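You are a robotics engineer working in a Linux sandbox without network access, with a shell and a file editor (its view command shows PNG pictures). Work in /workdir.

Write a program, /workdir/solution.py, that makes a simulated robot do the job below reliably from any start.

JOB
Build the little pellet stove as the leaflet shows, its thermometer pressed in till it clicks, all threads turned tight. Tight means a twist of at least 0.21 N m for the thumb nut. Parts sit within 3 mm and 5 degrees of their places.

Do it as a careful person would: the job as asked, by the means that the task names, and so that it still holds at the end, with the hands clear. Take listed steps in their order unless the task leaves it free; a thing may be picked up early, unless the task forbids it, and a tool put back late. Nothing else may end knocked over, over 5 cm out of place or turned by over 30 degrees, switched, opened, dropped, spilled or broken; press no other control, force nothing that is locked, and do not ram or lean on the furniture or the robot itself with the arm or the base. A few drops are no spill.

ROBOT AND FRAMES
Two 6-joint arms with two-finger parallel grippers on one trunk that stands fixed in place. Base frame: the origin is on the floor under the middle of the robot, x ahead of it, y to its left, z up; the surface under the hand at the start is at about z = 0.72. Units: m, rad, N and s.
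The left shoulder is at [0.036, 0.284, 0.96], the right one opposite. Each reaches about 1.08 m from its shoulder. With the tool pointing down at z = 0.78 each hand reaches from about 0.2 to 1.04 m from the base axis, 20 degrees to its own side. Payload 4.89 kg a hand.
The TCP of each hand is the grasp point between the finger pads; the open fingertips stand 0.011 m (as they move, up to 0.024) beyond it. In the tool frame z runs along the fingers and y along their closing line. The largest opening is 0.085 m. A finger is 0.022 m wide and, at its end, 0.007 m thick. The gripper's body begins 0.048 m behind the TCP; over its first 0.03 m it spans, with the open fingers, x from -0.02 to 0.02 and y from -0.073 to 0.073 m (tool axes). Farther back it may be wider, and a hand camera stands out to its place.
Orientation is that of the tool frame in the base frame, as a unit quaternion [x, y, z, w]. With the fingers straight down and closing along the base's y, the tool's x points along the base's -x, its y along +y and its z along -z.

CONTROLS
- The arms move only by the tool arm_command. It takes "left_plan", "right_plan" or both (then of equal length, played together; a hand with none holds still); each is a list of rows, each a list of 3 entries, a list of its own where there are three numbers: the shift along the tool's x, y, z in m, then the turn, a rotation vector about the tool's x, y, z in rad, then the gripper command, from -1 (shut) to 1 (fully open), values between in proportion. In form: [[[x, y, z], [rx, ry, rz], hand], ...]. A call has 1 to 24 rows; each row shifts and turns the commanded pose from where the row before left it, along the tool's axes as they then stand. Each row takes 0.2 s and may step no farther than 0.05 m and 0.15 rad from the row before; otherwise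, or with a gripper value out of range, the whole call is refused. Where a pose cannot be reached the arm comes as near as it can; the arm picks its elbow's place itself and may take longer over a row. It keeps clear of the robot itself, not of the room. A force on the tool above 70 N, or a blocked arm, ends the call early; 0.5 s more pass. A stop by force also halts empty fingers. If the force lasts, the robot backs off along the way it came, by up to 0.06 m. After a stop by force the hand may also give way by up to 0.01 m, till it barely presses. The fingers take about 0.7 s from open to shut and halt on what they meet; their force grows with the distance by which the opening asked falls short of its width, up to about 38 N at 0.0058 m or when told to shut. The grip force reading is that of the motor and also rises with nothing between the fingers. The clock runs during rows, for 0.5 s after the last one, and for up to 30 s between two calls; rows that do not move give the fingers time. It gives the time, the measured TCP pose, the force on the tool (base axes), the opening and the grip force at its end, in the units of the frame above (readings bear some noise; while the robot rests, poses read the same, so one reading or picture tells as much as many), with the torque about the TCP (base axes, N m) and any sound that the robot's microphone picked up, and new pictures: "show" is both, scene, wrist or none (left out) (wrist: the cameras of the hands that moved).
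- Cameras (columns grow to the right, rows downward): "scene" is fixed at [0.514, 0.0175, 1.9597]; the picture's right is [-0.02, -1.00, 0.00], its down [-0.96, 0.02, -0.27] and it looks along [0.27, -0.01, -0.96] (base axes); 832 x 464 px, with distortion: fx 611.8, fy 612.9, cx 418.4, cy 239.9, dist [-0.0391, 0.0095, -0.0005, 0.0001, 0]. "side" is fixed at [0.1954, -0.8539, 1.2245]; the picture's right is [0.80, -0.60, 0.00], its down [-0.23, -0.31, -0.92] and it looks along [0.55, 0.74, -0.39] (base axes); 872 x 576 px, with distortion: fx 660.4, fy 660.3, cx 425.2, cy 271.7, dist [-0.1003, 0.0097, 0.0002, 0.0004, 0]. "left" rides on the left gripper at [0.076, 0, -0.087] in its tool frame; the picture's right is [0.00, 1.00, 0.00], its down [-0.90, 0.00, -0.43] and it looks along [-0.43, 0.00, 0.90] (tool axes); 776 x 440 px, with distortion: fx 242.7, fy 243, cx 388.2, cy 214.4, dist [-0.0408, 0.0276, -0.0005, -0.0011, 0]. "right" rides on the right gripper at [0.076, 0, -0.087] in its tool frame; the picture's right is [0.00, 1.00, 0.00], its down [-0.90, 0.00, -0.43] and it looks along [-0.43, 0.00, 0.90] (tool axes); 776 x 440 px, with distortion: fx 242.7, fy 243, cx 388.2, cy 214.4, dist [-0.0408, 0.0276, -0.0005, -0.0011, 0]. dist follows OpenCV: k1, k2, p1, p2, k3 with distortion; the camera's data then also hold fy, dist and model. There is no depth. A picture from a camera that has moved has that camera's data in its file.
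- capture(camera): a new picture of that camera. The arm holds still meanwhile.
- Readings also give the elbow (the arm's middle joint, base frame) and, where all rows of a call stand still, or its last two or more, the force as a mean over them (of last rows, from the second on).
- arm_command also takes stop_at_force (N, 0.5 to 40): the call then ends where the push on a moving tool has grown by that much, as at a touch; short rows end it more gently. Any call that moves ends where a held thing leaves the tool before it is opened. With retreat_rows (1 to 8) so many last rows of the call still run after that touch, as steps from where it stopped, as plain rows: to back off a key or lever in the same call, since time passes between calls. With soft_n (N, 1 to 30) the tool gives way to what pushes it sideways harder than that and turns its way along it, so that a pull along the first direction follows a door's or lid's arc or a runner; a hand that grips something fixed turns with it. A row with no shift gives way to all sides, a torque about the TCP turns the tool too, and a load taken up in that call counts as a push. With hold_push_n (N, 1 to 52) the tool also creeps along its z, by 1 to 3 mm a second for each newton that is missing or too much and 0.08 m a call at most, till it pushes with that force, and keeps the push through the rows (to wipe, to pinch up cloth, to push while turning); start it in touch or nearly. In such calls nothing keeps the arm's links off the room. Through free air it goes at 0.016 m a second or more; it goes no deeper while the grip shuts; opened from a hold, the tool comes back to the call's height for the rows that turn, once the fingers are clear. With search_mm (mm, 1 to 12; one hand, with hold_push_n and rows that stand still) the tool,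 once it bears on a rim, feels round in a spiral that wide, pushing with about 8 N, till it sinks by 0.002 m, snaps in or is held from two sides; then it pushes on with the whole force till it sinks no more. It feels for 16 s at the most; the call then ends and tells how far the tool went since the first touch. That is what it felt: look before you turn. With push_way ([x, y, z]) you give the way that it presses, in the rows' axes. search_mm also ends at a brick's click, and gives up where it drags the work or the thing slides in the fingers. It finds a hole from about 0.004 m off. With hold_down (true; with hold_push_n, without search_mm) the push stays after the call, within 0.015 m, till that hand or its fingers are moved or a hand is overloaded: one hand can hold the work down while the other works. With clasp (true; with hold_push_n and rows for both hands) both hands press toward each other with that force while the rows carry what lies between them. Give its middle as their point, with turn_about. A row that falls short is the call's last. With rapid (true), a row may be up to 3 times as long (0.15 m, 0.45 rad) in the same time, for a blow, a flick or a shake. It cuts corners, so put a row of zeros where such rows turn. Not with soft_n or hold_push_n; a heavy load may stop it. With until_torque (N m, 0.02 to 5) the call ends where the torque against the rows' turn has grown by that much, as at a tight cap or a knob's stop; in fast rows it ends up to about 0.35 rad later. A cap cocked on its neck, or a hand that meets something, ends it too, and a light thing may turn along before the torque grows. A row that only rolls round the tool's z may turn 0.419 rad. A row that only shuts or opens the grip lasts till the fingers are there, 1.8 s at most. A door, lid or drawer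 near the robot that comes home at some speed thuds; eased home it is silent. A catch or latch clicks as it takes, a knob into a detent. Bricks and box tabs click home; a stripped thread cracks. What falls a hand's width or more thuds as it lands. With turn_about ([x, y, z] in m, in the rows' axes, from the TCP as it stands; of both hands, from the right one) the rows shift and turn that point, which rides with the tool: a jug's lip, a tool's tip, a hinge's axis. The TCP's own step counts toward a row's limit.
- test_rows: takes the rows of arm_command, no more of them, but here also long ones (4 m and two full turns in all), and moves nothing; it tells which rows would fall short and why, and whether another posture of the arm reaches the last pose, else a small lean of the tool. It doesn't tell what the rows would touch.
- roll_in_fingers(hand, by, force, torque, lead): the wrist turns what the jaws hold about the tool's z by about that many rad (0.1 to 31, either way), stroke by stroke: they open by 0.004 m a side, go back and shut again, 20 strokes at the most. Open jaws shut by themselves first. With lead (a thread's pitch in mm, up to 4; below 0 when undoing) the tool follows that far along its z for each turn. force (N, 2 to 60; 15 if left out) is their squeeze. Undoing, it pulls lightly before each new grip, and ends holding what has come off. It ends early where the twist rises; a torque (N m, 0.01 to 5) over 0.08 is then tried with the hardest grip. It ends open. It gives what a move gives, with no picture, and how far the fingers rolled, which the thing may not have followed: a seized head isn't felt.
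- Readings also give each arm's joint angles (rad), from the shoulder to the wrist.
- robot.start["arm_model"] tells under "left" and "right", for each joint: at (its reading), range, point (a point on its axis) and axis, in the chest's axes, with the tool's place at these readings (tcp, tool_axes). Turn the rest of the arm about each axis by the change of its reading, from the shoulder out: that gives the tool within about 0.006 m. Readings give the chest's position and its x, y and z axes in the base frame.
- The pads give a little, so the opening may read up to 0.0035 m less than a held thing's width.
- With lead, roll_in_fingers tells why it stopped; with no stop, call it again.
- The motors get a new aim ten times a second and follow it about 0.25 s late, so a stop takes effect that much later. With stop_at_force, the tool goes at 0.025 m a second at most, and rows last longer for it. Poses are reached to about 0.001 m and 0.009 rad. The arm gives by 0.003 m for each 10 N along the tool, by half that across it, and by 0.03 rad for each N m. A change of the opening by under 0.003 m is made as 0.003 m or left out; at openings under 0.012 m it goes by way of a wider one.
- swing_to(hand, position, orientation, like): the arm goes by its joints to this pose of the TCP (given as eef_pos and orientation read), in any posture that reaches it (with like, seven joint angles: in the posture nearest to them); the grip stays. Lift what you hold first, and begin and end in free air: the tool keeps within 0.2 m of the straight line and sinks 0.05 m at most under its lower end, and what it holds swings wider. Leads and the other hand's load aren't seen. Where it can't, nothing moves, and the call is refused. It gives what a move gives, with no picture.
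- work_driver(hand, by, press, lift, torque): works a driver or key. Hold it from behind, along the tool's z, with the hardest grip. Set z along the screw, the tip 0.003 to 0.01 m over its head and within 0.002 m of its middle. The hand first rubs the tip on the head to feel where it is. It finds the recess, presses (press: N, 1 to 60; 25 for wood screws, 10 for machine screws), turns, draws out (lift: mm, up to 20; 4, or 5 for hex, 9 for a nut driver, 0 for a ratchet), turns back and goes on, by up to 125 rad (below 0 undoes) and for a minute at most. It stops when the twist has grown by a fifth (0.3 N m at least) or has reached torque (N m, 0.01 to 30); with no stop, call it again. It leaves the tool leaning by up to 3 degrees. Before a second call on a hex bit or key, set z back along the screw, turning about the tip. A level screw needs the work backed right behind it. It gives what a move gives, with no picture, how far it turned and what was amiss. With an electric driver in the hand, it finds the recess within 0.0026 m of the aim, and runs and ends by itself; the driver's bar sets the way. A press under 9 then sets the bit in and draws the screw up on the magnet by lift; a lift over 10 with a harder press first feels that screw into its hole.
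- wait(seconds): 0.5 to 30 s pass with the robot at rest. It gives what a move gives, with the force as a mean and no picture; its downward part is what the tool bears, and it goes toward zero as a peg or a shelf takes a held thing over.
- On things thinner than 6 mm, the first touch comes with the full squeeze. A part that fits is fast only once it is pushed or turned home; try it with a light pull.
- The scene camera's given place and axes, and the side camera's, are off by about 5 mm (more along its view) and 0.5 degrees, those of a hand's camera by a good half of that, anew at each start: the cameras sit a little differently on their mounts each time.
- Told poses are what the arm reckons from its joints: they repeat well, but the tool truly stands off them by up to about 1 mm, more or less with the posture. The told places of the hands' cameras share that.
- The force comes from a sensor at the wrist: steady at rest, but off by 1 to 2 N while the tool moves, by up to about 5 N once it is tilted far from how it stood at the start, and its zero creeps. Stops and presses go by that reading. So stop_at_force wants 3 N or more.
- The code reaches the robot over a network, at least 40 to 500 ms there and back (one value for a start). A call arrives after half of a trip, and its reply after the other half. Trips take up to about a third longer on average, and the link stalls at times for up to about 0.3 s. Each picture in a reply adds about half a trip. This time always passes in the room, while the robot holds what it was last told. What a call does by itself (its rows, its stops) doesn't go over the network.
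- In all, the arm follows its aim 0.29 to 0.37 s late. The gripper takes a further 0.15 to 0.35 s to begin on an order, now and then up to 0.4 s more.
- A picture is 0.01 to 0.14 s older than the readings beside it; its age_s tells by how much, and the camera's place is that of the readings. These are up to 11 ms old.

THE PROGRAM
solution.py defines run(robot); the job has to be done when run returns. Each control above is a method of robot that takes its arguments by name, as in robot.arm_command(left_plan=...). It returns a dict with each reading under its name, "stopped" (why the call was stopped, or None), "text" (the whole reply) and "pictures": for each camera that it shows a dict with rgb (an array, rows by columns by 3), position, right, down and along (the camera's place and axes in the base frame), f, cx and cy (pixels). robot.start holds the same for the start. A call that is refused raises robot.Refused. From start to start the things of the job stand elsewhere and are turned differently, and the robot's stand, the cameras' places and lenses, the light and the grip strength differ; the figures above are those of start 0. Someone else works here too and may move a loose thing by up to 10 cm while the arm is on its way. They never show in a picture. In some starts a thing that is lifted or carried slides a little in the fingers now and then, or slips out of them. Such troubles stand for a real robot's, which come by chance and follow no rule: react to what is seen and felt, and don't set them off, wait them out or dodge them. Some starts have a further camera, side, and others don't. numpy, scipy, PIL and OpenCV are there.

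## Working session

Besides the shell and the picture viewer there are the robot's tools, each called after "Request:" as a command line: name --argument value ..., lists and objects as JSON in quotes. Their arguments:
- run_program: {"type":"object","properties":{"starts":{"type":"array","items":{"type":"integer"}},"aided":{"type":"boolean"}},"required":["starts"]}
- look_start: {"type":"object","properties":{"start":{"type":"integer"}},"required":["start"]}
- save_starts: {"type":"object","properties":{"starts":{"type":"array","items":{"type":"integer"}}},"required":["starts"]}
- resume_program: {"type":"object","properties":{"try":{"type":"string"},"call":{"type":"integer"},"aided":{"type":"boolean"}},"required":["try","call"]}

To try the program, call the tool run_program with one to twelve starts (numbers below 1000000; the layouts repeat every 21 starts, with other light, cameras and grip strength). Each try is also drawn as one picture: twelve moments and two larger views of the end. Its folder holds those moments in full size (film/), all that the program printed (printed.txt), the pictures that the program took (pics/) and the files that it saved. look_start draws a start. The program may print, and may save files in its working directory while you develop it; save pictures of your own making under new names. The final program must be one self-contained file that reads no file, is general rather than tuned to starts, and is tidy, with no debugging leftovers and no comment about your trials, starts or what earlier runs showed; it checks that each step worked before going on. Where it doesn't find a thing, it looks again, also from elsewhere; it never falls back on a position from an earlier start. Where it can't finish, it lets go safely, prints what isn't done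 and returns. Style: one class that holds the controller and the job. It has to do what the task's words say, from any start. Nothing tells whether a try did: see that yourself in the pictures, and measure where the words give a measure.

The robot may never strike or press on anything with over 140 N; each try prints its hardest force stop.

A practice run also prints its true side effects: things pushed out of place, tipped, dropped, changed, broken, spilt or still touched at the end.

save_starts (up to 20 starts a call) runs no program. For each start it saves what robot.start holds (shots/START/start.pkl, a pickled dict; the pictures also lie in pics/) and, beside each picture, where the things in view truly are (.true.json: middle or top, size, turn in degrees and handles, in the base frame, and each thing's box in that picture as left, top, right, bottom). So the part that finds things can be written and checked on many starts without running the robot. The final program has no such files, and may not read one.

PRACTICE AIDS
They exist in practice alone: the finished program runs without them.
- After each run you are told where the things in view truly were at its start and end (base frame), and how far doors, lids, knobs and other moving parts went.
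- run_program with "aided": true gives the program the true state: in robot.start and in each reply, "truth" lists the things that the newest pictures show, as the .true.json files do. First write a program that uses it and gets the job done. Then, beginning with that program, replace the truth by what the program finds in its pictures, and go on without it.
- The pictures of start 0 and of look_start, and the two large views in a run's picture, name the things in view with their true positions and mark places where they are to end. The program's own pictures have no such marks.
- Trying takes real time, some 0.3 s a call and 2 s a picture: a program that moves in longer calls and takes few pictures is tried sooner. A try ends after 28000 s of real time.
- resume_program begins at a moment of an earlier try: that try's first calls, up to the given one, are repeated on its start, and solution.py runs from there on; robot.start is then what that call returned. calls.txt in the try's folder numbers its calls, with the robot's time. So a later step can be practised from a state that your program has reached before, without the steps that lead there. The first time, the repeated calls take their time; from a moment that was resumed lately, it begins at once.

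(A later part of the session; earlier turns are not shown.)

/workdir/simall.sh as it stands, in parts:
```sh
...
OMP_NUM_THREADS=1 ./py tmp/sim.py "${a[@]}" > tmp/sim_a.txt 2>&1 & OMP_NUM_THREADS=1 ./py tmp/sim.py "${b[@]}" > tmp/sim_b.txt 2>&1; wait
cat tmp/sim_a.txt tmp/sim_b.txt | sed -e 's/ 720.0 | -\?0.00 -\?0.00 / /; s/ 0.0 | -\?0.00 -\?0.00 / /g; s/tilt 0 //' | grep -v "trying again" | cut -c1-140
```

Request:
run_program --starts '[241,242,243,244,245,246,247,248,249,251,233,235]' --aided true

```text
start 241: the program ran to its end; ended at 1688 s after 582 calls; force stops 0; side effects: none; picture: runs/036_start241/film.png
truly, at the start (base frame, m): fire brick middle [0.803, -0.233, 0.731], turned -89.0 degrees; fire brick middle [0.667, -0.444, 0.731], turned -172.0 degrees; fire brick middle [0.812, -0.311, 0.731], turned -87.0 degrees; fire brick middle [0.821, -0.42, 0.731], turned -88.0 degrees; flame guard middle [0.977, -0.255, 0.752], turned -107.0 degrees; stove front middle [1.028, -0.27, 0.775], turned -107.0 degrees; fire grate middle [0.799, -0.536, 0.738], turned -40.0 degrees; stove hood middle [1.043, 0.384, 0.786], turned -95.0 degrees; chimney pipe middle [0.715, 0.525, 0.77], turned 16.0 degrees; rain cowl middle [0.822, 0.575, 0.742], turned -70.0 degrees; pellet hopper middle [0.596, 0.082, 0.748], turned 57.0 degrees; hopper lid middle [0.782, 0.316, 0.734], turned 110.0 degrees; thumb nut middle [0.592, 0.249, 0.727], turned -134.0 degrees; thumb nut middle [0.809, 0.501, 0.727], turned -154.0 degrees; stove thermometer middle [0.666, -0.021, 0.738], turned -7.0 degrees; thermometer block middle [0.757, 0.2, 0.736], turned -90.0 degrees
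truly, at the end (base frame, m): fire brick middle [0.826, 0.049, 0.761], turned -91.0 degrees; fire brick middle [0.824, -0.055, 0.761], turned -91.0 degrees; fire brick middle [0.826, -0.003, 0.761], turned -91.0 degrees; fire brick middle [0.828, 0.099, 0.761], turned 89.0 degrees; flame guard middle [0.921, 0.02, 0.776], turned -91.0 degrees; stove front middle [0.713, 0.023, 0.8], turned -91.0 degrees; fire grate middle [0.963, 0.021, 0.768], turned 89.0 degrees; stove hood middle [0.867, 0.022, 0.816], turned -90.0 degrees; chimney pipe middle [0.773, 0.022, 0.9], turned -90.0 degrees; rain cowl middle [0.772, 0.022, 0.961], turned -158.0 degrees; pellet hopper middle [0.964, 0.021, 0.866], turned 57.0 degrees; hopper lid middle [0.964, 0.021, 0.902], turned -116.0 degrees; thumb nut middle [0.865, 0.161, 0.812], turned 155.0 degrees; thumb nut middle [0.861, -0.119, 0.813], turned 110.0 degrees; stove thermometer middle [0.835, -0.024, 0.853], turned -90.0 degrees
the brick slipped out of the fingers; trying again
the cowl slipped out of the fingers; trying again
The stove is built.

start 242: the program ran to its end; ended at 1667 s after 609 calls; force stops 0; side effects: none; picture: runs/036_start242/film.png
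truly, at the start (base frame, m): fire brick middle [0.657, 0.082, 0.731], turned -9.0 degrees; fire brick middle [0.819, -0.241, 0.731], turned -94.0 degrees; fire brick middle [0.626, -0.152, 0.731], turned 143.0 degrees; fire brick middle [0.779, -0.332, 0.731], turned -97.0 degrees; flame guard middle [0.987, -0.28, 0.752], turned -97.0 degrees; stove front middle [1.039, -0.286, 0.775], turned -97.0 degrees; fire grate middle [0.803, -0.476, 0.738], turned -107.0 degrees; stove hood middle [1.066, 0.422, 0.786], turned -95.0 degrees; chimney pipe middle [0.79, 0.53, 0.77], turned 40.0 degrees; rain cowl middle [0.622, 0.491, 0.742], turned 154.0 degrees; pellet hopper middle [0.603, 0.295, 0.748], turned -75.0 degrees; hopper lid middle [0.811, 0.355, 0.734], turned 76.0 degrees; thumb nut middle [0.819, 0.277, 0.727], turned 148.0 degrees; thumb nut middle [0.86, 0.627, 0.727], turned -28.0 degrees; stove thermometer middle [0.708, 0.369, 0.738], turned 115.0 degrees; thermometer block middle [0.757, 0.25, 0.736], turned -90.0 degrees
truly, at the end (base frame, m): fire brick middle [0.822, 0.156, 0.761], turned 87.0 degrees; fire brick middle [0.817, 0.054, 0.761], turned -93.0 degrees; fire brick middle [0.819, 0.105, 0.761], turned 87.0 degrees; fire brick middle [0.814, 0.002, 0.761], turned -93.0 degrees; flame guard middle [0.913, 0.073, 0.776], turned -93.0 degrees; stove front middle [0.706, 0.085, 0.8], turned -93.0 degrees; fire grate middle [0.956, 0.072, 0.768], turned -93.0 degrees; stove hood middle [0.858, 0.076, 0.816], turned -93.0 degrees; chimney pipe middle [0.765, 0.082, 0.9], turned -9.0 degrees; rain cowl middle [0.764, 0.082, 0.961], turned 120.0 degrees; pellet hopper middle [0.956, 0.071, 0.866], turned 56.0 degrees; hopper lid middle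 [0.955, 0.071, 0.902], turned -152.0 degrees; thumb nut middle [0.863, 0.217, 0.812], turned 129.0 degrees; thumb nut middle [0.847, -0.063, 0.812], turned -80.0 degrees; stove thermometer middle [0.824, 0.032, 0.852], turned -92.0 degrees
The stove is built.

start 243: the program ran to its end; ended at 664 s after 265 calls; force stops 0; side effects: none; picture: runs/036_start243/film.png
truly, at the start (base frame, m): fire brick middle [0.361, -0.714, 0.731], turned -144.0 degrees; fire brick middle [0.39, -0.471, 0.731], turned -48.0 degrees; fire brick middle [0.225, -0.734, 0.731], turned -119.0 degrees; fire brick middle [0.085, -0.774, 0.731], turned 53.0 degrees; flame guard middle [0.394, -0.918, 0.752], turned -140.0 degrees; stove front middle [0.427, -0.958, 0.775], turned -140.0 degrees; fire grate middle [0.288, -0.93, 0.738], turned 44.0 degrees; stove hood middle [0.863, -0.419, 0.786], turned -134.0 degrees; chimney pipe middle [0.939, -0.197, 0.77], turned 51.0 degrees; rain cowl middle [0.821, -0.127, 0.742], turned -164.0 degrees; pellet hopper middle [0.635, -0.107, 0.748], turned 137.0 degrees; hopper lid middle [0.756, -0.207, 0.734], turned 117.0 degrees; thumb nut middle [0.618, -0.233, 0.727], turned -176.0 degrees; thumb nut middle [1.051, -0.341, 0.727], turned 144.0 degrees; stove thermometer middle [0.579, -0.318, 0.738], turned -43.0 degrees; stove base middle [0.575, -0.603, 0.769], turned -135.0 degrees
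truly, at the end (base frame, m): fire brick middle [0.605, -0.524, 0.761], turned -135.0 degrees; fire brick middle [0.569, -0.56, 0.761], turned -135.0 degrees; fire brick middle [0.533, -0.596, 0.761], turned -136.0 degrees; fire brick middle [0.496, -0.633, 0.761], turned 45.0 degrees; flame guard middle [0.524, -0.781, 0.721], turned -40.0 degrees; stove front middle [0.427, -0.958, 0.775], turned -140.0 degrees; fire grate middle [0.288, -0.93, 0.738], turned 44.0 degrees; stove hood middle [0.863, -0.419, 0.786], turned -134.0 degrees; chimney pipe middle [0.939, -0.197, 0.77], turned 51.0 degrees; rain cowl middle [0.821, -0.127, 0.742], turned -164.0 degrees; pellet hopper middle [0.635, -0.107, 0.748], turned 137.0 degrees; hopper lid middle [0.756, -0.207, 0.734], turned 117.0 degrees; thumb nut middle [0.618, -0.233, 0.727], turned -176.0 degrees; thumb nut middle [1.051, -0.341, 0.727], turned 144.0 degrees; stove thermometer middle [0.579, -0.318, 0.738], turned -43.0 degrees; thermometer block middle [0.606, -0.394, 0.736], turned -135.0 degrees
the guard slipped out of the fingers; trying again
the guard is out of reach; trying again
the guard is out of reach; trying again
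the guard is out of reach; trying again
Stopped because the guard is out of reach. Not done: guard, grate, hood, nut, nut, thermometer, front, hopper, lid, chimney, cowl.

start 244: the program ran to its end; ended at 1874 s after 676 calls; force stops 0; side effects: none; picture: runs/036_start244/film.png
truly, at the start (base frame, m): fire brick middle [0.655, -0.064, 0.731], turned 159.0 degrees; fire brick middle [0.803, -0.205, 0.731], turned -94.0 degrees; fire brick middle [0.809, -0.279, 0.731], turned -88.0 degrees; fire brick middle [0.801, -0.376, 0.731], turned -89.0 degrees; flame guard middle [0.956, -0.267, 0.752], turned -71.0 degrees; stove front middle [1.006, -0.25, 0.775], turned -71.0 degrees; fire grate middle [0.865, -0.498, 0.738], turned 60.0 degrees; stove hood middle [0.989, 0.416, 0.786], turned -172.0 degrees; chimney pipe middle [0.614, 0.44, 0.77], turned 65.0 degrees; rain cowl middle [0.712, 0.606, 0.742], turned -54.0 degrees; pellet hopper middle [0.688, 0.342, 0.748], turned -81.0 degrees; hopper lid middle [0.663, 0.233, 0.734], turned -143.0 degrees; thumb nut middle [0.777, 0.337, 0.727], turned 129.0 degrees; thumb nut middle [0.975, 0.615, 0.727], turned 135.0 degrees; stove thermometer middle [0.648, 0.108, 0.738], turned 115.0 degrees; thermometer block middle [0.757, 0.25, 0.736], turned -90.0 degrees
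truly, at the end (base frame, m): fire brick middle [0.825, 0.161, 0.761], turned 85.0 degrees; fire brick middle [0.821, 0.11, 0.761], turned 85.0 degrees; fire brick middle [0.816, 0.059, 0.761], turned -95.0 degrees; fire brick middle [0.811, 0.008, 0.761], turned -95.0 degrees; flame guard middle [0.915, 0.076, 0.776], turned 85.0 degrees; stove front middle [0.705, 0.095, 0.8], turned -95.0 degrees; fire grate middle [0.955, 0.072, 0.768], turned 84.0 degrees; stove hood middle [0.858, 0.08, 0.816], turned -95.0 degrees; chimney pipe middle [0.765, 0.088, 0.9], turned 36.0 degrees; rain cowl middle [0.765, 0.088, 0.961], turned -165.0 degrees; pellet hopper middle [0.955, 0.071, 0.866], turned -100.0 degrees; hopper lid middle [0.956, 0.071, 0.902], turned -163.0 degrees; thumb nut middle [0.867, 0.22, 0.812], turned 68.0 degrees; thumb nut middle [0.842, -0.059, 0.812], turned 26.0 degrees; stove thermometer middle [0.823, 0.037, 0.853], turned -95.0 degrees
The stove is built.

start 245: the program ran to its end; ended at 1806 s after 623 calls; force stops 1, the hardest at 70 N; side effects: none; picture: runs/036_start245/film.png
truly, at the start (base frame, m): fire brick middle [0.666, -0.073, 0.731], turned 172.0 degrees; fire brick middle [0.828, -0.139, 0.731], turned -79.0 degrees; fire brick middle [0.71, -0.252, 0.731], turned -95.0 degrees; fire brick middle [0.689, -0.4, 0.731], turned 92.0 degrees; flame guard middle [0.954, -0.281, 0.752], turned -89.0 degrees; stove front middle [1.007, -0.28, 0.775], turned -89.0 degrees; fire grate middle [0.884, -0.433, 0.738], turned -169.0 degrees; stove hood middle [0.952, 0.404, 0.786], turned -90.0 degrees; chimney pipe middle [0.728, 0.512, 0.77], turned 85.0 degrees; rain cowl middle [0.758, 0.388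, 0.742], turned 40.0 degrees; pellet hopper middle [1.053, 0.63, 0.748], turned -79.0 degrees; hopper lid middle [0.621, 0.261, 0.734], turned -60.0 degrees; thumb nut middle [0.659, 0.437, 0.727], turned 6.0 degrees; thumb nut middle [0.71, 0.608, 0.727], turned -131.0 degrees; stove thermometer middle [0.722, 0.311, 0.738], turned 93.0 degrees; thermometer block middle [0.757, 0.25, 0.736], turned -90.0 degrees
truly, at the end (base frame, m): fire brick middle [0.815, 0.158, 0.761], turned 90.0 degrees; fire brick middle [0.814, 0.004, 0.761], turned -90.0 degrees; fire brick middle [0.815, 0.107, 0.761], turned 90.0 degrees; fire brick middle [0.816, 0.057, 0.761], turned 90.0 degrees; flame guard middle [0.912, 0.081, 0.776], turned -90.0 degrees; stove front middle [0.701, 0.08, 0.8], turned -90.0 degrees; fire grate middle [0.953, 0.081, 0.768], turned -90.0 degrees; stove hood middle [0.856, 0.08, 0.816], turned -90.0 degrees; chimney pipe middle [0.763, 0.08, 0.9], turned 39.0 degrees; rain cowl middle [0.763, 0.08, 0.961], turned 10.0 degrees; pellet hopper middle [0.953, 0.08, 0.866], turned -124.0 degrees; hopper lid middle [0.954, 0.08, 0.902], turned 74.0 degrees; thumb nut middle [0.852, 0.221, 0.812], turned -67.0 degrees; thumb nut middle [0.852, -0.059, 0.812], turned 95.0 degrees; stove thermometer middle [0.825, 0.034, 0.852], turned -86.0 degrees
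the nut slipped out of the fingers; trying again
The stove is built.

start 246: the program ran to its end; ended at 2410 s after 1008 calls; force stops 0; side effects: none; picture: runs/036_start246/film.png
truly, at the start (base frame, m): fire brick middle [0.83, -0.075, 0.731], turned -96.0 degrees; fire brick middle [0.834, -0.161, 0.731], turned -87.0 degrees; fire brick middle [0.867, -0.233, 0.731], turned -90.0 degrees; fire brick middle [0.672, -0.336, 0.731], turned 17.0 degrees; flame guard middle [1.018, -0.194, 0.752], turned -71.0 degrees; stove front middle [1.068, -0.177, 0.775], turned -71.0 degrees; fire grate middle [0.877, -0.358, 0.738], turned 19.0 degrees; stove hood middle [1.132, 0.51, 0.786], turned -177.0 degrees; chimney pipe middle [0.848, 0.519, 0.77], turned 108.0 degrees; rain cowl middle [0.663, 0.561, 0.742], turned 118.0 degrees; pellet hopper middle [0.613, 0.326, 0.748], turned 71.0 degrees; hopper lid middle [0.736, 0.388, 0.734], turned -118.0 degrees; thumb nut middle [0.697, 0.172, 0.727], turned -67.0 degrees; thumb nut middle [0.885, 0.618, 0.727], turned 54.0 degrees; stove thermometer middle [0.904, 0.387, 0.738], turned -107.0 degrees; thermometer block middle [0.807, 0.3, 0.736], turned -90.0 degrees
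truly, at the end (base frame, m): fire brick middle [0.88, 0.199, 0.761], turned -105.0 degrees; fire brick middle [0.866, 0.151, 0.761], turned 75.0 degrees; fire brick middle [0.853, 0.101, 0.761], turned -105.0 degrees; fire brick middle [0.84, 0.051, 0.761], turned 75.0 degrees; flame guard middle [0.954, 0.1, 0.776], turned 75.0 degrees; stove front middle [0.751, 0.153, 0.8], turned -105.0 degrees; fire grate middle [0.993, 0.092, 0.768], turned 75.0 degrees; stove hood middle [0.9, 0.114, 0.816], turned -105.0 degrees; chimney pipe middle [0.809, 0.138, 0.9], turned 78.0 degrees; rain cowl middle [0.809, 0.138, 0.962], turned 73.0 degrees; pellet hopper middle [0.994, 0.089, 0.866], turned 58.0 degrees; hopper lid middle [0.994, 0.09, 0.902], turned 2.0 degrees; thumb nut middle [0.932, 0.251, 0.812], turned -105.0 degrees; thumb nut middle [0.861, -0.02, 0.812], turned -81.0 degrees; stove thermometer middle [0.858, 0.078, 0.853], turned -109.0 degrees
the guard does not go into its place; trying again
The stove is built.

start 247: the program ran to its end; ended at 1604 s after 559 calls; force stops 0; side effects: none; picture: runs/036_start247/film.png
truly, at the start (base frame, m): fire brick middle [0.637, -0.016, 0.731], turned 28.0 degrees; fire brick middle [0.756, -0.157, 0.731], turned -85.0 degrees; fire brick middle [0.835, -0.266, 0.731], turned -75.0 degrees; fire brick middle [0.572, -0.27, 0.731], turned 18.0 degrees; flame guard middle [0.979, -0.214, 0.752], turned -88.0 degrees; stove front middle [1.031, -0.213, 0.775], turned -88.0 degrees; fire grate middle [0.956, -0.399, 0.738], turned 36.0 degrees; stove hood middle [0.956, 0.427, 0.786], turned -91.0 degrees; chimney pipe middle [0.619, 0.568, 0.77], turned -36.0 degrees;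 rain cowl middle [0.671, 0.276, 0.742], turned 14.0 degrees; pellet hopper middle [0.918, 0.635, 0.748], turned 153.0 degrees; hopper lid middle [0.767, 0.367, 0.734], turned -92.0 degrees; thumb nut middle [0.607, 0.153, 0.727], turned -138.0 degrees; thumb nut middle [0.759, 0.535, 0.727], turned 115.0 degrees; stove thermometer middle [0.669, 0.203, 0.738], turned -19.0 degrees; thermometer block middle [0.757, 0.25, 0.736], turned -90.0 degrees
truly, at the end (base frame, m): fire brick middle [0.83, 0.156, 0.761], turned 88.0 degrees; fire brick middle [0.827, 0.054, 0.761], turned -92.0 degrees; fire brick middle [0.824, 0.002, 0.761], turned -92.0 degrees; fire brick middle [0.828, 0.106, 0.761], turned 88.0 degrees; flame guard middle [0.924, 0.076, 0.776], turned -92.0 degrees; stove front middle [0.714, 0.083, 0.8], turned -92.0 degrees; fire grate middle [0.965, 0.074, 0.768], turned 88.0 degrees; stove hood middle [0.869, 0.077, 0.816], turned -92.0 degrees; chimney pipe middle [0.775, 0.081, 0.9], turned -115.0 degrees; rain cowl middle [0.775, 0.081, 0.961], turned -4.0 degrees; pellet hopper middle [0.966, 0.073, 0.866], turned 61.0 degrees; hopper lid middle [0.965, 0.073, 0.902], turned 40.0 degrees; thumb nut middle [0.87, 0.217, 0.812], turned 172.0 degrees; thumb nut middle [0.858, -0.062, 0.813], turned 34.0 degrees; stove thermometer middle [0.835, 0.033, 0.852], turned -89.0 degrees
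The stove is built.

start 248: the program ran to its end; ended at 1490 s after 528 calls; force stops 0; side effects: none; picture: runs/036_start248/film.png
truly, at the start (base frame, m): fire brick middle [0.696, -0.161, 0.731], turned -94.0 degrees; fire brick middle [0.452, -0.28, 0.731], turned 26.0 degrees; fire brick middle [0.681, -0.275, 0.731], turned -94.0 degrees; fire brick middle [0.677, -0.372, 0.731], turned -90.0 degrees; flame guard middle [0.834, -0.203, 0.752], turned -96.0 degrees; stove front middle [0.886, -0.208, 0.775], turned -96.0 degrees; fire grate middle [0.635, -0.46, 0.738], turned 161.0 degrees; stove hood middle [0.935, 0.448, 0.786], turned 73.0 degrees; chimney pipe middle [0.433, 0.326, 0.77], turned -80.0 degrees; rain cowl middle [0.633, 0.619, 0.742], turned -41.0 degrees; pellet hopper middle [0.405, 0.225, 0.748], turned -67.0 degrees; hopper lid middle [0.542, 0.394, 0.734], turned -158.0 degrees; thumb nut middle [0.557, 0.211, 0.727], turned 2.0 degrees; thumb nut middle [0.726, 0.574, 0.727], turned -80.0 degrees; stove thermometer middle [0.529, 0.511, 0.738], turned 134.0 degrees; thermometer block middle [0.607, 0.25, 0.736], turned -90.0 degrees
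truly, at the end (base frame, m): fire brick middle [0.698, 0.107, 0.761], turned -90.0 degrees; fire brick middle [0.698, 0.003, 0.761], turned 90.0 degrees; fire brick middle [0.698, 0.055, 0.761], turned -90.0 degrees; fire brick middle [0.699, 0.157, 0.761], turned -90.0 degrees; flame guard middle [0.795, 0.079, 0.776], turned 90.0 degrees; stove front middle [0.584, 0.079, 0.8], turned -90.0 degrees; fire grate middle [0.837, 0.079, 0.768], turned -90.0 degrees; stove hood middle [0.739, 0.079, 0.816], turned -90.0 degrees; chimney pipe middle [0.646, 0.079, 0.9], turned -94.0 degrees; rain cowl middle [0.645, 0.08, 0.961], turned -131.0 degrees; pellet hopper middle [0.836, 0.079, 0.866], turned -68.0 degrees; hopper lid middle [0.836, 0.08, 0.902], turned 172.0 degrees; thumb nut middle [0.735, 0.22, 0.812], turned -53.0 degrees; thumb nut middle [0.735, -0.06, 0.812], turned -167.0 degrees; stove thermometer middle [0.708, 0.033, 0.853], turned -87.0 degrees
The stove is built.

start 249: the program ran to its end; ended at 1583 s after 564 calls; force stops 0; side effects: none; picture: runs/036_start249/film.png
truly, at the start (base frame, m): fire brick middle [0.767, -0.123, 0.731], turned -90.0 degrees; fire brick middle [0.748, -0.209, 0.731], turned -85.0 degrees; fire brick middle [0.767, -0.283, 0.731], turned -90.0 degrees; fire brick middle [0.782, -0.405, 0.731], turned -90.0 degrees; flame guard middle [0.91, -0.279, 0.752], turned -68.0 degrees; stove front middle [0.959, -0.259, 0.775], turned -68.0 degrees; fire grate middle [0.837, -0.495, 0.738], turned 176.0 degrees; stove hood middle [0.913, 0.415, 0.786], turned -90.0 degrees; chimney pipe middle [0.674, 0.362, 0.77], turned 119.0 degrees; rain cowl middle [0.862, 0.622, 0.742], turned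 54.0 degrees; pellet hopper middle [0.758, 0.623, 0.748], turned 49.0 degrees; hopper lid middle [0.553, 0.448, 0.734], turned 105.0 degrees; thumb nut middle [0.642, 0.137, 0.727], turned -11.0 degrees; thumb nut middle [0.641, 0.606, 0.727], turned -87.0 degrees; stove thermometer middle [0.652, -0.045, 0.738], turned -99.0 degrees; thermometer block middle [0.707, 0.25, 0.736], turned -90.0 degrees
truly, at the end (base frame, m): fire brick middle [0.798, 0.157, 0.761], turned -90.0 degrees; fire brick middle [0.798, 0.106, 0.761], turned -90.0 degrees; fire brick middle [0.798, 0.054, 0.761], turned -90.0 degrees; fire brick middle [0.798, 0.003, 0.761], turned -90.0 degrees; flame guard middle [0.893, 0.079, 0.776], turned -90.0 degrees; stove front middle [0.684, 0.081, 0.8], turned -90.0 degrees; fire grate middle [0.936, 0.081, 0.768], turned -90.0 degrees; stove hood middle [0.839, 0.081, 0.816], turned -90.0 degrees; chimney pipe middle [0.746, 0.081, 0.9], turned 104.0 degrees; rain cowl middle [0.747, 0.081, 0.962], turned -37.0 degrees; pellet hopper middle [0.937, 0.081, 0.866], turned -41.0 degrees; hopper lid middle [0.937, 0.081, 0.902], turned -135.0 degrees; thumb nut middle [0.835, 0.22, 0.812], turned -50.0 degrees; thumb nut middle [0.835, -0.06, 0.812], turned 151.0 degrees; stove thermometer middle [0.808, 0.035, 0.853], turned -88.0 degrees
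The stove is built.

start 251: the program ran to its end; ended at 1929 s after 656 calls; force stops 0; side effects: none; picture: runs/036_start251/film.png
truly, at the start (base frame, m): fire brick middle [0.643, 0.126, 0.731], turned -38.0 degrees; fire brick middle [0.722, -0.089, 0.731], turned 90.0 degrees; fire brick middle [0.819, -0.222, 0.731], turned -98.0 degrees; fire brick middle [0.748, -0.417, 0.731], turned 17.0 degrees; flame guard middle [0.968, -0.211, 0.752], turned -85.0 degrees; stove front middle [1.02, -0.206, 0.775], turned -85.0 degrees; fire grate middle [0.894, -0.35, 0.738], turned -80.0 degrees; stove hood middle [1.028, 0.524, 0.786], turned -66.0 degrees; chimney pipe middle [0.61, 0.303, 0.77], turned 93.0 degrees; rain cowl middle [0.681, 0.382, 0.742], turned -136.0 degrees; pellet hopper middle [0.643, 0.503, 0.748], turned 64.0 degrees; hopper lid middle [0.774, 0.365, 0.734], turned -92.0 degrees; thumb nut middle [0.703, 0.248, 0.727], turned 154.0 degrees; thumb nut middle [0.776, 0.692, 0.727], turned -40.0 degrees; stove thermometer middle [0.791, 0.461, 0.738], turned -5.0 degrees; thermometer block middle [0.757, 0.3, 0.736], turned -90.0 degrees
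truly, at the end (base frame, m): fire brick middle [0.826, 0.218, 0.761], turned -98.0 degrees; fire brick middle [0.819, 0.168, 0.761], turned 82.0 degrees; fire brick middle [0.813, 0.116, 0.761], turned 82.0 degrees; fire brick middle [0.805, 0.065, 0.761], turned 82.0 degrees; flame guard middle [0.912, 0.129, 0.776], turned -98.0 degrees; stove front middle [0.704, 0.157, 0.8], turned -98.0 degrees; fire grate middle [0.952, 0.124, 0.768], turned -98.0 degrees; stove hood middle [0.857, 0.135, 0.816], turned -98.0 degrees; chimney pipe middle [0.765, 0.148, 0.9], turned 85.0 degrees; rain cowl middle [0.764, 0.148, 0.961], turned -155.0 degrees; pellet hopper middle [0.953, 0.123, 0.866], turned -164.0 degrees; hopper lid middle [0.952, 0.123, 0.902], turned 18.0 degrees; thumb nut middle [0.872, 0.275, 0.812], turned 94.0 degrees; thumb nut middle [0.834, -0.002, 0.812], turned -102.0 degrees; stove thermometer middle [0.82, 0.094, 0.852], turned -96.0 degrees
The stove is built.

start 233: the program ran to its end; ended at 1510 s after 535 calls; force stops 0; side effects: none; picture: runs/036_start233/film.png
truly, at the start (base frame, m): fire brick middle [0.638, 0.029, 0.731], turned 1.0 degrees; fire brick middle [0.691, -0.143, 0.731], turned -79.0 degrees; fire brick middle [0.596, -0.303, 0.731], turned -158.0 degrees; fire brick middle [0.765, -0.355, 0.731], turned -99.0 degrees; flame guard middle [0.915, -0.276, 0.752], turned -99.0 degrees; stove front middle [0.967, -0.284, 0.775], turned -99.0 degrees; fire grate middle [0.751, -0.505, 0.738], turned -111.0 degrees; stove hood middle [1.03, 0.426, 0.786], turned 1.0 degrees; chimney pipe middle [0.566, 0.344, 0.77], turned 148.0 degrees; rain cowl middle [0.52, 0.493, 0.742], turned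 73.0 degrees; pellet hopper middle [0.613, 0.474, 0.748], turned -7.0 degrees; hopper lid middle [0.725, 0.33, 0.734], turned 155.0 degrees; thumb nut middle [0.81, 0.33, 0.727], turned 71.0 degrees; thumb nut middle [0.737, 0.405, 0.727], turned -136.0 degrees; stove thermometer middle [0.712, 0.563, 0.738], turned 60.0 degrees; thermometer block middle [0.707, 0.25, 0.736], turned -90.0 degrees
truly, at the end (base frame, m): fire brick middle [0.766, 0.1, 0.761], turned 88.0 degrees; fire brick middle [0.768, 0.15, 0.761], turned -92.0 degrees; fire brick middle [0.763, -0.004, 0.761], turned -92.0 degrees; fire brick middle [0.764, 0.049, 0.761], turned -92.0 degrees; flame guard middle [0.862, 0.07, 0.776], turned 88.0 degrees; stove front middle [0.651, 0.078, 0.8], turned -92.0 degrees; fire grate middle [0.904, 0.068, 0.768], turned 88.0 degrees; stove hood middle [0.806, 0.072, 0.816], turned -92.0 degrees; chimney pipe middle [0.713, 0.075, 0.9], turned 131.0 degrees; rain cowl middle [0.712, 0.075, 0.961], turned 26.0 degrees; pellet hopper middle [0.903, 0.069, 0.866], turned 111.0 degrees; hopper lid middle [0.903, 0.07, 0.902], turned 138.0 degrees; thumb nut middle [0.806, 0.212, 0.812], turned 14.0 degrees; thumb nut middle [0.797, -0.068, 0.812], turned 177.0 degrees; stove thermometer middle [0.773, 0.027, 0.853], turned -92.0 degrees
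The stove is built.

start 235: the program ran to its end; ended at 1664 s after 682 calls; force stops 0; side effects: none; picture: runs/036_start235/film.png
truly, at the start (base frame, m): fire brick middle [0.817, -0.173, 0.731], turned -90.0 degrees; fire brick middle [0.757, -0.265, 0.731], turned 92.0 degrees; fire brick middle [0.817, -0.333, 0.731], turned -90.0 degrees; fire brick middle [0.794, -0.42, 0.731], turned -91.0 degrees; flame guard middle [0.961, -0.26, 0.752], turned -110.0 degrees; stove front middle [1.01, -0.278, 0.775], turned -110.0 degrees; fire grate middle [0.782, -0.544, 0.738], turned -137.0 degrees; stove hood middle [0.964, 0.365, 0.786], turned -90.0 degrees; chimney pipe middle [0.847, 0.571, 0.77], turned -154.0 degrees; rain cowl middle [0.751, 0.463, 0.742], turned 141.0 degrees; pellet hopper middle [0.672, 0.208, 0.748], turned -6.0 degrees; hopper lid middle [0.723, 0.312, 0.734], turned -86.0 degrees; thumb nut middle [0.617, 0.319, 0.727], turned -44.0 degrees; thumb nut middle [0.677, 0.389, 0.727], turned 129.0 degrees; stove thermometer middle [0.695, 0.062, 0.738], turned -117.0 degrees; thermometer block middle [0.757, 0.2, 0.736], turned -90.0 degrees
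truly, at the end (base frame, m): fire brick middle [0.812, -0.046, 0.761], turned -90.0 degrees; fire brick middle [0.813, 0.006, 0.761], turned 90.0 degrees; fire brick middle [0.812, 0.058, 0.761], turned -90.0 degrees; fire brick middle [0.813, 0.108, 0.761], turned 90.0 degrees; flame guard middle [0.91, 0.031, 0.776], turned -90.0 degrees; stove front middle [0.7, 0.03, 0.8], turned -90.0 degrees; fire grate middle [0.95, 0.032, 0.768], turned 90.0 degrees; stove hood middle [0.853, 0.031, 0.816], turned -90.0 degrees; chimney pipe middle [0.76, 0.03, 0.9], turned 131.0 degrees; rain cowl middle [0.76, 0.03, 0.961], turned 82.0 degrees; pellet hopper middle [0.95, 0.032, 0.866], turned 128.0 degrees; hopper lid middle [0.951, 0.032, 0.902], turned 49.0 degrees; thumb nut middle [0.85, -0.109, 0.812], turned -74.0 degrees; thumb nut middle [0.849, 0.171, 0.812], turned 40.0 degrees; stove thermometer middle [0.822, -0.015, 0.853], turned -83.0 degrees
The stove is built.
```

```bash
cd /workdir; for r in runs/036_*; do echo $r $(grep -h "tilts" $r/log.txt) $(grep -c SETBACK $r/log.txt); done; awk '/checkpoint step 3/{f=1} f' runs/036_start243/log.txt | grep -v -E "probe|slide|\* arm" | cut -c1-210 | sed -e 's/ -\?0.00 -\?0.00 / /g' | head -50
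```

```text
runs/036_start233 [533] tilts [('stove front', 3)] 0
runs/036_start235 [680] tilts [('stove front', 1)] 0
runs/036_start241 [580] tilts [('flame guard', 6)] 2
runs/036_start242 [607] tilts [('flame guard', 6)] 0
runs/036_start243 5
runs/036_start244 [674] tilts [('stove front', 1)] 0
runs/036_start245 [621] tilts [('stove front', 3)] 1
runs/036_start246 [1006] tilts [('stove front', 1)] 1
runs/036_start247 [557] tilts [('stove front', 3)] 0
runs/036_start248 [526] tilts [('stove front', 3)] 0
runs/036_start249 [562] tilts [('flame guard', 6), ('stove front', 3)] 0
runs/036_start251 [654] tilts [('stove front', 1)] 0
[165] == checkpoint step 3 brick t 392.1 real 633
[165] take guard right lean 3 skew 0 width 0.003 open 0.033
[169]   find guard 0.88 of [0.88] (395.6 -919.2 726.0 | -1.47 -3.14 -50.29) err [ 0.6 -0.  -0. ] tilt 3 yaw -140.0
[169]   both 0.83 (396.3 -919.0 726.0 | -1.58 -3.38 -50.22) err [ 1.2  0.2 -0.1] tilt 3 yaw -140.0
[172]   last look 0.89 (-0.0 -0.4 0.1 | 0.07)
[173]   width 0.0027 (-0.4 -0.3 0.1 | 0.03 -0.20 0.09)
[175] SETBACK the guard slipped out of the fingers
[175] == checkpoint setback t 421.6 real 669
[176] search guard
[178]   glance 0.75/90/[ 519. -785.  721.] 0.58/90/[ 498. -768.  721.] 0.53/90/[ 674. -739.  765.] 0.52/29/[ 645. -712.  787.]
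[184]   inspect 0.66/90/0 0.65/90/0 0.56/90/0 0.51/90/0 0.33/59/0 0.31/90/43 0.30/59/0 0.22/29/0 0.18/29/0
[184]   inspected guard 0.66 (535.3 -763.9 721.5 | 40.59 -83.20 40.59) tilt 90 err [1.3 0.6 0.5] tilt 90 yaw -38.0
[184] take guard right lean 0 skew 0 width 0.052000000000000005 open 0.07
[188]   find guard 0.79 of [0.79] (535.7 -764.0 721.5 | 40.61 -83.20 40.61) err [1.7 0.5 0.5] tilt 90 yaw -38.0
[188]   both 0.69 (535.6 -764.0 721.5 | 40.56 -83.21 40.56) err [1.6 0.5 0.5] tilt 90 yaw -38.0
[191]   last look 0.93 (-0.9 -0.4 -0.2 | 0.07 0.00 0.00)
[192]   width 0.046 (-0.7 -0.6 -3.2 | -0.11 0.04 -0.00)
[193]   backing out None
[194] take guard right lean 0 skew 0 width 0.052000000000000005 open 0.07
[198]   find guard 0.75 of [0.75] (536.5 -763.4 721.5 | 40.51 -83.23 40.51) err [1.4 0.1 0.5] tilt 90 yaw -38.0
[198]   both 0.67 (536.4 -763.5 721.5 | 40.50 -83.23 40.50) err [1.4 0.  0.5] tilt 90 yaw -38.0
[201]   last look 0.92 (-0.9 -0.4 -0.1 | -0.08 0.00 -0.00)
[202]   width 0.0456 (0.1 -0.5 -3.1 | -0.29 -0.14 0.07)
[203]   backing out None
[204] take guard right lean 0 skew 0 width 0.052000000000000005 open 0.07
[208]   find guard 0.72 of [0.72] (538.2 -762.1 721.5 | 39.85 -83.45 39.85) err [1.8 0.6 0.5] tilt 90 yaw -39.0
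[208]   both 0.62 (538.1 -762.2 721.5 | 39.82 -83.46 39.82) err [1.7 0.6 0.5] tilt 90 yaw -39.0
[208] take guard right lean 0 skew 0 width 0.052000000000000005 open 0.062
[212]   find guard 0.79 of [0.79] (538.4 -762.5 721.5 | 39.87 -83.45 39.87) err [2.  0.3 0.5] tilt 90 yaw -39.0
[212]   both 0.69 (538.2 -762.5 721.5 | 39.90 -83.44 39.90) err [1.9 0.2 0.5] tilt 90 yaw -39.0
[215]   width 0.046 (-0.7 0.1 -2.9 | 0.29 0.14 -0.35)
[216]   backing out None
[217] search guard
[219]   glance 0.78/90/[ 522. -782.  721.] 0.62/90/[ 543. -799.  721.] 0.54/90/[ 660. -752.  765.] 0.51/90/[ 664. -754.  754.]
[225]   inspect 0.65/90/0 0.64/90/0 0.54/90/0 0.54/90/0 0.31/90/43 0.30/59/0 0.21/29/0 0.18/29/0 0.18/30/32
[225]   inspected guard 0.65 (506.0 -802.9 721.5 | -96.72 -46.34 -96.72) tilt 90 err [2.2 0.3 0.5] tilt 90 yaw -39.0
[225] take guard right lean 0 skew 0 width 0.052000000000000005 open 0.062
[229]   find guard 0.79 of [0.79] (506.1 -802.8 721.5 | -96.74 -46.32 -96.74) err [2.4 0.4 0.5] tilt 90 yaw -39.0
[229]   both 0.65 (505.6 -802.5 721.5 | -96.81 -46.25 -96.81) err [1.9 0.7 0.5] tilt 90 yaw -39.0
[232]   width 0.046 (-0.8 0.1 -3.1 | 0.03 -0.25 0.23)
[233]   backing out None
[234] take guard right lean 0 skew 0 width 0.052000000000000005 open 0.062
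[238]   find guard 0.80 of [0.8] (506.2 -802.1 721.5 | -97.13 -45.90 -97.13) err [1.7 1.  0.5] tilt 90 yaw -39.0
[238]   both 0.72 (506.1 -802.2 721.5 | -97.14 -45.89 -97.14) err [1.6 0.9 0.5] tilt 90 yaw -39.0
[241]   width 0.046 (-0.3 0.2 -3.2 | 0.32 -0.12 0.09)
[242]   backing out None
[243] take guard right lean 0 skew 0 width 0.052000000000000005 open 0.062
[247]   find guard 0.78 of [0.78] (506.9 -802.4 721.5 | -97.28 -45.75 -97.28) err [1.5 0.7 0.5] tilt 90 yaw -39.0
[247]   both 0.64 (506.8 -802.4 721.5 | -97.27 -45.75 -97.27) err [1.4 0.7 0.5] tilt 90 yaw -39.0
[250]   width 0.046 (0.1 -0.0 -3.2 | -0.33 -0.25 -0.00)
```

```bash
cd /workdir && grep -n -i "70 N\|above\|too high\|blocked" runs/036_start245/log.txt | cut -c1-300 | head; awk '/checkpoint step 6/{f=1} /checkpoint step 8/{f=0} f' runs/036_start245/log.txt | grep -v -E "probe|slide" | cut -c1-230 | sed -e 's/ -\?0.00 -\?0.00 / /g' | head -70
```

```text
350:[461]    * arm_command {'hold_push_n': 35, 'push_way': [0.007999840003199714, -1.599968000639943e-05, 0.9999680006399873]} stopped in row 4 (left hand): the force on the tool passed its limit at 70 N (the readings are from after the stop); the commanded pose is now the measured one ["left joints
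373:[496]    * arm_command {'stop_at_force': 4} stopped in row 19 (right hand): the force on the tool changed by as much as was asked; the commanded pose now lies on the row's line, as far along as the tool got ["right joints allow a turn about the tool's z of: [2.443, -3.491]", 'stops so far: 1, th
386:[514]    * arm_command {'stop_at_force': 4} stopped in row 9 (left hand): the force on the tool changed by as much as was asked; the commanded pose now lies on the row's line, as far along as the tool got ["left joints allow a turn about the tool's z of: [2.967, -2.967]", 'stops so far: 1, the h
395:[530]    * arm_command {'stop_at_force': 4} stopped in row 10 (left hand): the force on the tool changed by as much as was asked; the commanded pose now lies on the row's line, as far along as the tool got ["left joints allow a turn about the tool's z of: [4.014, -2.094]", 'stops so far: 1, the 
407:[548]    * arm_command {'stop_at_force': 4} stopped in row 16 (left hand): the force on the tool changed by as much as was asked; the commanded pose now lies on the row's line, as far along as the tool got ["left joints allow a turn about the tool's z of: [2.967, -2.967]", 'stops so far: 1, the 
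421:[569]    * arm_command {'stop_at_force': 4} stopped in row 14 (left hand): the force on the tool changed by as much as was asked; the commanded pose now lies on the row's line, as far along as the tool got ["left joints allow a turn about the tool's z of: [5.585, -0.349]", 'stops so far: 1, the 
440:[594]    * arm_command {'stop_at_force': 4} stopped in row 18 (left hand): the force on the tool changed by as much as was asked; the commanded pose now lies on the row's line, as far along as the tool got ["left joints allow a turn about the tool's z of: [3.316, -2.793]", 'stops so far: 1, the 
443:[597]    * arm_command {} stopped in row 6 (left hand): the held thing left the tool; the commanded pose is now the measured one ["left joints allow a turn about the tool's z of: [3.316, -2.618]", 'stops so far: 1, the hardest at 70 N', 'stopped in row 6 (left hand): the held thing left the tool
456:[615]    * arm_command {'stop_at_force': 4} stopped in row 17 (left hand): the force on the tool changed by as much as was asked; the commanded pose now lies on the row's line, as far along as the tool got ["left joints allow a turn about the tool's z of: [2.967, -2.967]", 'stops so far: 1, the 
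[329] == checkpoint step 6 hood t 739.5 real 1039
[329] take nut left lean 0 skew 0 width 0.028 open 0.058
[333]   find nut 0.74 of [0.74] (658.8 437.0 720.0 | 0.42) err [-0.2  0.   0.5] tilt 0 yaw 6.0
[333]   both 0.71 (658.8 437.0 720.0 | 0.42) err [-0.2 -0.   0.5] tilt 0 yaw 6.0
[336]   last look 0.9 (0.2 -0.1 -0.1 | 0.00)
[337]   width 0.0276 (0.6 -0.0 -0.0 | -0.08 -0.24 0.25)
[340]   hold 0.94* (-0.3 -0.7 -0.1 | 0.00 0.01 0.00) 0.92 (-0.3 -0.7 -0.1 | 0.00 0.02 0.00) 0.96 (-1.1 -0.7 0.8 | 0.00 -0.18 0.00) F [-0.9 -0.2 -0.1]
[340]   parent hood 0.72 (0.1 -0.5 0.0 | -0.02)
[342]   hold 0.90* (-0.0 0.2 0.2 | -0.00) 0.91 (-0.2 0.2 0.4 | -0.00) 0.94 (-0.7 0.2 1.1 | 0.00 -0.49 -0.00) F [-1.5 -1.4 -0.3]
[342]   parent hood 0.8 (0.1 0.3 0.0 | -0.04)
[345]     miss (-0.0 0.4 -0.4 | 0.34 -0.38 0.05)
[346]    * arm_command {'stop_at_force': 4} stopped in row 11 (left hand): the force on the tool changed by as much as was asked; the commanded pose now lies on the row's line, as far along as the tool got ["left joints allow a tu
[346]   lowered F [-0.7 -1.6  0.8] M [ 0.23 -0.09  0.01] [0.179 0.362 7.199]
[347]   hold 0.93* (0.3 0.1 0.3 | 0.00) 0.93 (0.1 0.1 0.6 | -0.00 -0.01 0.00) 0.93 (0.3 0.1 0.3 | -0.00 0.06 -0.00) F [-0.8 -1.6  0.5]
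[347]   before release [-0.123  0.417  7.046] 0.5
[348]    * roll_in_fingers {'hand': 'left', 'by': 31, 'force': 15, 'torque': 0.3, 'lead': 1.25} None ['fingers rolled: 18.5', 'strokes: 7']
[348]   rolled 18.5 [-1.854  0.597  3.643]
[349]    * roll_in_fingers {'hand': 'left', 'by': 31, 'force': 15, 'torque': 0.3, 'lead': 1.25} None ['fingers rolled: 15.708', 'strokes: 6']
[349]   rolled 15.708 [-1.703  0.976  0.753]
[350]    * roll_in_fingers {'hand': 'left', 'by': 31, 'force': 15, 'torque': 0.3, 'lead': 1.25} the twist at the wrist rose to the torque asked for ['fingers rolled: 3.927', 'strokes: 4', 'stopped: the twist at the wrist rose to t
[350]   rolled 3.927 [0.095 0.601 0.831]
[355]   parent hood 0.66 (0.1 0.1 0.0 | 0.07)
[355]   seat nut 0.78 0.79 [-0.454  0.018 -0.922] 0.4 err [-0.2 -0.6 -0.4] tilt 0 yaw -67.0
[355] == checkpoint step 7 nut t 958.3 real 1260
[355] take chimney left lean 8 skew 0 width 0.046 open 0.076
[357]   find chimney 0.63 of [0.63] (727.5 510.9 720.0 | 0.42) err [-0.5 -1.1  0. ] tilt 0 yaw 85.0
[360]   last look 0.7 (0.4 0.3 -0.3 | -0.00)
[361]   width 0.0452 (0.0 -0.0 -0.1 | 0.12 0.05 -0.13)
[361] park chimney (848.6 461.1 720.0 | -14.58) tilt 0 lean 8
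[364]   hold 0.68* (-0.3 -0.6 -0.2 | -0.01 -0.01 -0.00) 0.69 (-0.2 -0.6 -0.3 | -0.01 -0.03 -0.00) 0.75 (-0.6 -0.7 -0.0 | -0.01 -0.16 -0.00) F [-1.2 -0.8 -1.3]
[366]    * arm_command {'stop_at_force': 4} stopped in row 9 (left hand): the force on the tool changed by as much as was asked; the commanded pose now lies on the row's line, as far along as the tool got ["left joints allow a tur
[369]   find chimney 0.75 of [0.75] (849.1 461.7 720.0 | -14.58) err [ 0.1 -0.3  0. ] tilt 0 yaw 69.0
[369] take nut left lean 23 skew 0 width 0.028 open 0.058
[373]   find nut 0.58 of [0.58] (710.5 606.1 720.0 | 0.42) err [ 0.5 -1.9  0.5] tilt 0 yaw -131.0
[373]   both 0.72 (710.2 607.0 720.0 | 0.42) err [ 0.2 -1.   0.5] tilt 0 yaw -131.0
[376]   last look 0.86 (-0.1 0.6 -0.4 | -0.00)
[377]   width 0.0279 (-0.0 -0.2 0.0 | 0.34 -0.26 -0.16)
[377] park nut (569.5 339.0 720.0 | -104.58) tilt 0 lean 23
[380]   hold 0.81* (-0.3 -0.0 -0.2 | -0.00 0.02 0.00) 0.80 (-0.2 0.0 -0.3 | -0.00 0.05 0.00) 0.89 (-2.7 -0.3 1.2 | 0.00 -0.35 0.00) F [-0.3 -0.9  0.1]
[382]    * arm_command {'stop_at_force': 4} stopped in row 9 (left hand): the force on the tool changed by as much as was asked; the commanded pose now lies on the row's line, as far along as the tool got ["left joints allow a tur
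[385]   find nut 0.66 of [0.66] (570.1 338.8 720.0 | -104.58) err [ 0.1 -0.2  0.5] tilt 0 yaw 124.0
[385] take nut right lean 0 skew 0 width 0.028 open 0.058
[388]   find nut 0.79 of [0.79] (570.8 338.8 720.0 | -104.58) err [ 0.8 -0.2  0.5] tilt 0 yaw 124.0
[391]   last look 0.92 (-0.1 -0.0 -0.4 | 0.00)
[392]   width 0.0272 (0.1 -0.4 -0.2 | 0.15 -0.06 0.25)
[393]    * arm_command {} stopped in row 7 (right hand): the held thing left the tool; the commanded pose is now the measured one ["right joints allow a turn about the tool's z of: [2.967, -2.967]", 'stopped in row 7 (right hand):
[393] SETBACK the nut slipped out of the fingers
[393] == checkpoint setback t 1076.6 real 1375
[394] search nut
[397]   glance 0.75/0/[571. 336. 727.] 0.74/0/[571. 336. 727.] 0.56/180/[572. 336. 728.] 0.48/0/[570. 336. 738.]
[403]   inspect 0.74/0/0 0.74/0/0 0.74/0/0 0.73/0/0 0.24/180/0 0.24/180/0 0.22/90/0 0.21/90/0 0.20/90/0 0.20/90/0
[403]   inspected nut 0.74 (571.5 336.3 720.0 | -104.58) tilt 0 err [ 0.5 -0.7  0.5] tilt 0 yaw 126.0
[403] take nut right lean 0 skew 0 width 0.028 open 0.058
[408]   find nut 0.80 of [0.8] (572.0 336.3 720.0 | -104.58) err [ 1.  -0.7  0.5] tilt 0 yaw 126.0
[408]   both 0.69 (572.1 336.3 720.0 | -104.58) err [ 1.1 -0.7  0.5] tilt 0 yaw 126.0
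[411]   last look 0.92 (-0.1 0.1 -0.3 | 0.00)
[412]   width 0.0276 (-0.4 0.4 0.4 | -0.04 0.11 0.03)
[416]   hold 0.86* (-0.3 -0.8 -0.0 | -0.00 0.01 -0.00) 0.88 (-0.3 -0.8 -0.1 | -0.00 0.02 -0.00) 0.91 (-1.2 -0.8 1.0 | -0.00 -0.15 -0.00) F [ 0.1 -0.7  0.4]
[416]   parent hood 0.54 (0.4 -0.4 0.0 | 0.01)
[418]   hold 0.93* (-0.3 0.1 -0.0 | -0.00) 0.93 (-0.2 0.1 -0.1 | 0.00 0.01 -0.00) 0.94 (-1.1 0.2 1.1 | -0.00 -0.56 -0.00) F [ 0.2 -0.1  0.6]
[418]   parent hood 0.56 (0.2 0.2 0.0 | -0.00)
[421]     miss (-0.2 0.2 -0.0 | -0.26 0.04 -0.19)
[422]    * arm_command {'stop_at_force': 4} stopped in row 11 (right hand): the force on the tool changed by as much as was asked; the commanded pose now lies on the row's line, as far along as the tool got ["right joints allow a 
[422]   lowered F [0.5 0.3 1.5] M [ 0.11  0.05 -0.01] [-0.329  0.928  7.575]
[423]   hold 0.93* (-0.1 -0.1 0.1 | -0.00 0.01 -0.00) 0.93 (-0.1 -0.1 0.1 | -0.00 0.01 -0.00) 0.92 (-0.2 -0.1 0.3 | -0.00 0.10 0.00) F [-2.2  1.   1.7]
[423]   before release [-0.295  0.83   7.511] 0.2
[424]    * roll_in_fingers {'hand': 'right', 'by': 31, 'force': 15, 'torque': 0.3, 'lead': 1.25} None ['fingers rolled: 18.326', 'strokes: 7']
[424]   rolled 18.326 [-2.407  1.668  5.424]
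[425]    * roll_in_fingers {'hand': 'right', 'by': 31, 'force': 15, 'torque': 0.3, 'lead': 1.25} None ['fingers rolled: 15.708', 'strokes: 7']
[425]   rolled 15.708 [-1.619  2.308  1.515]
```

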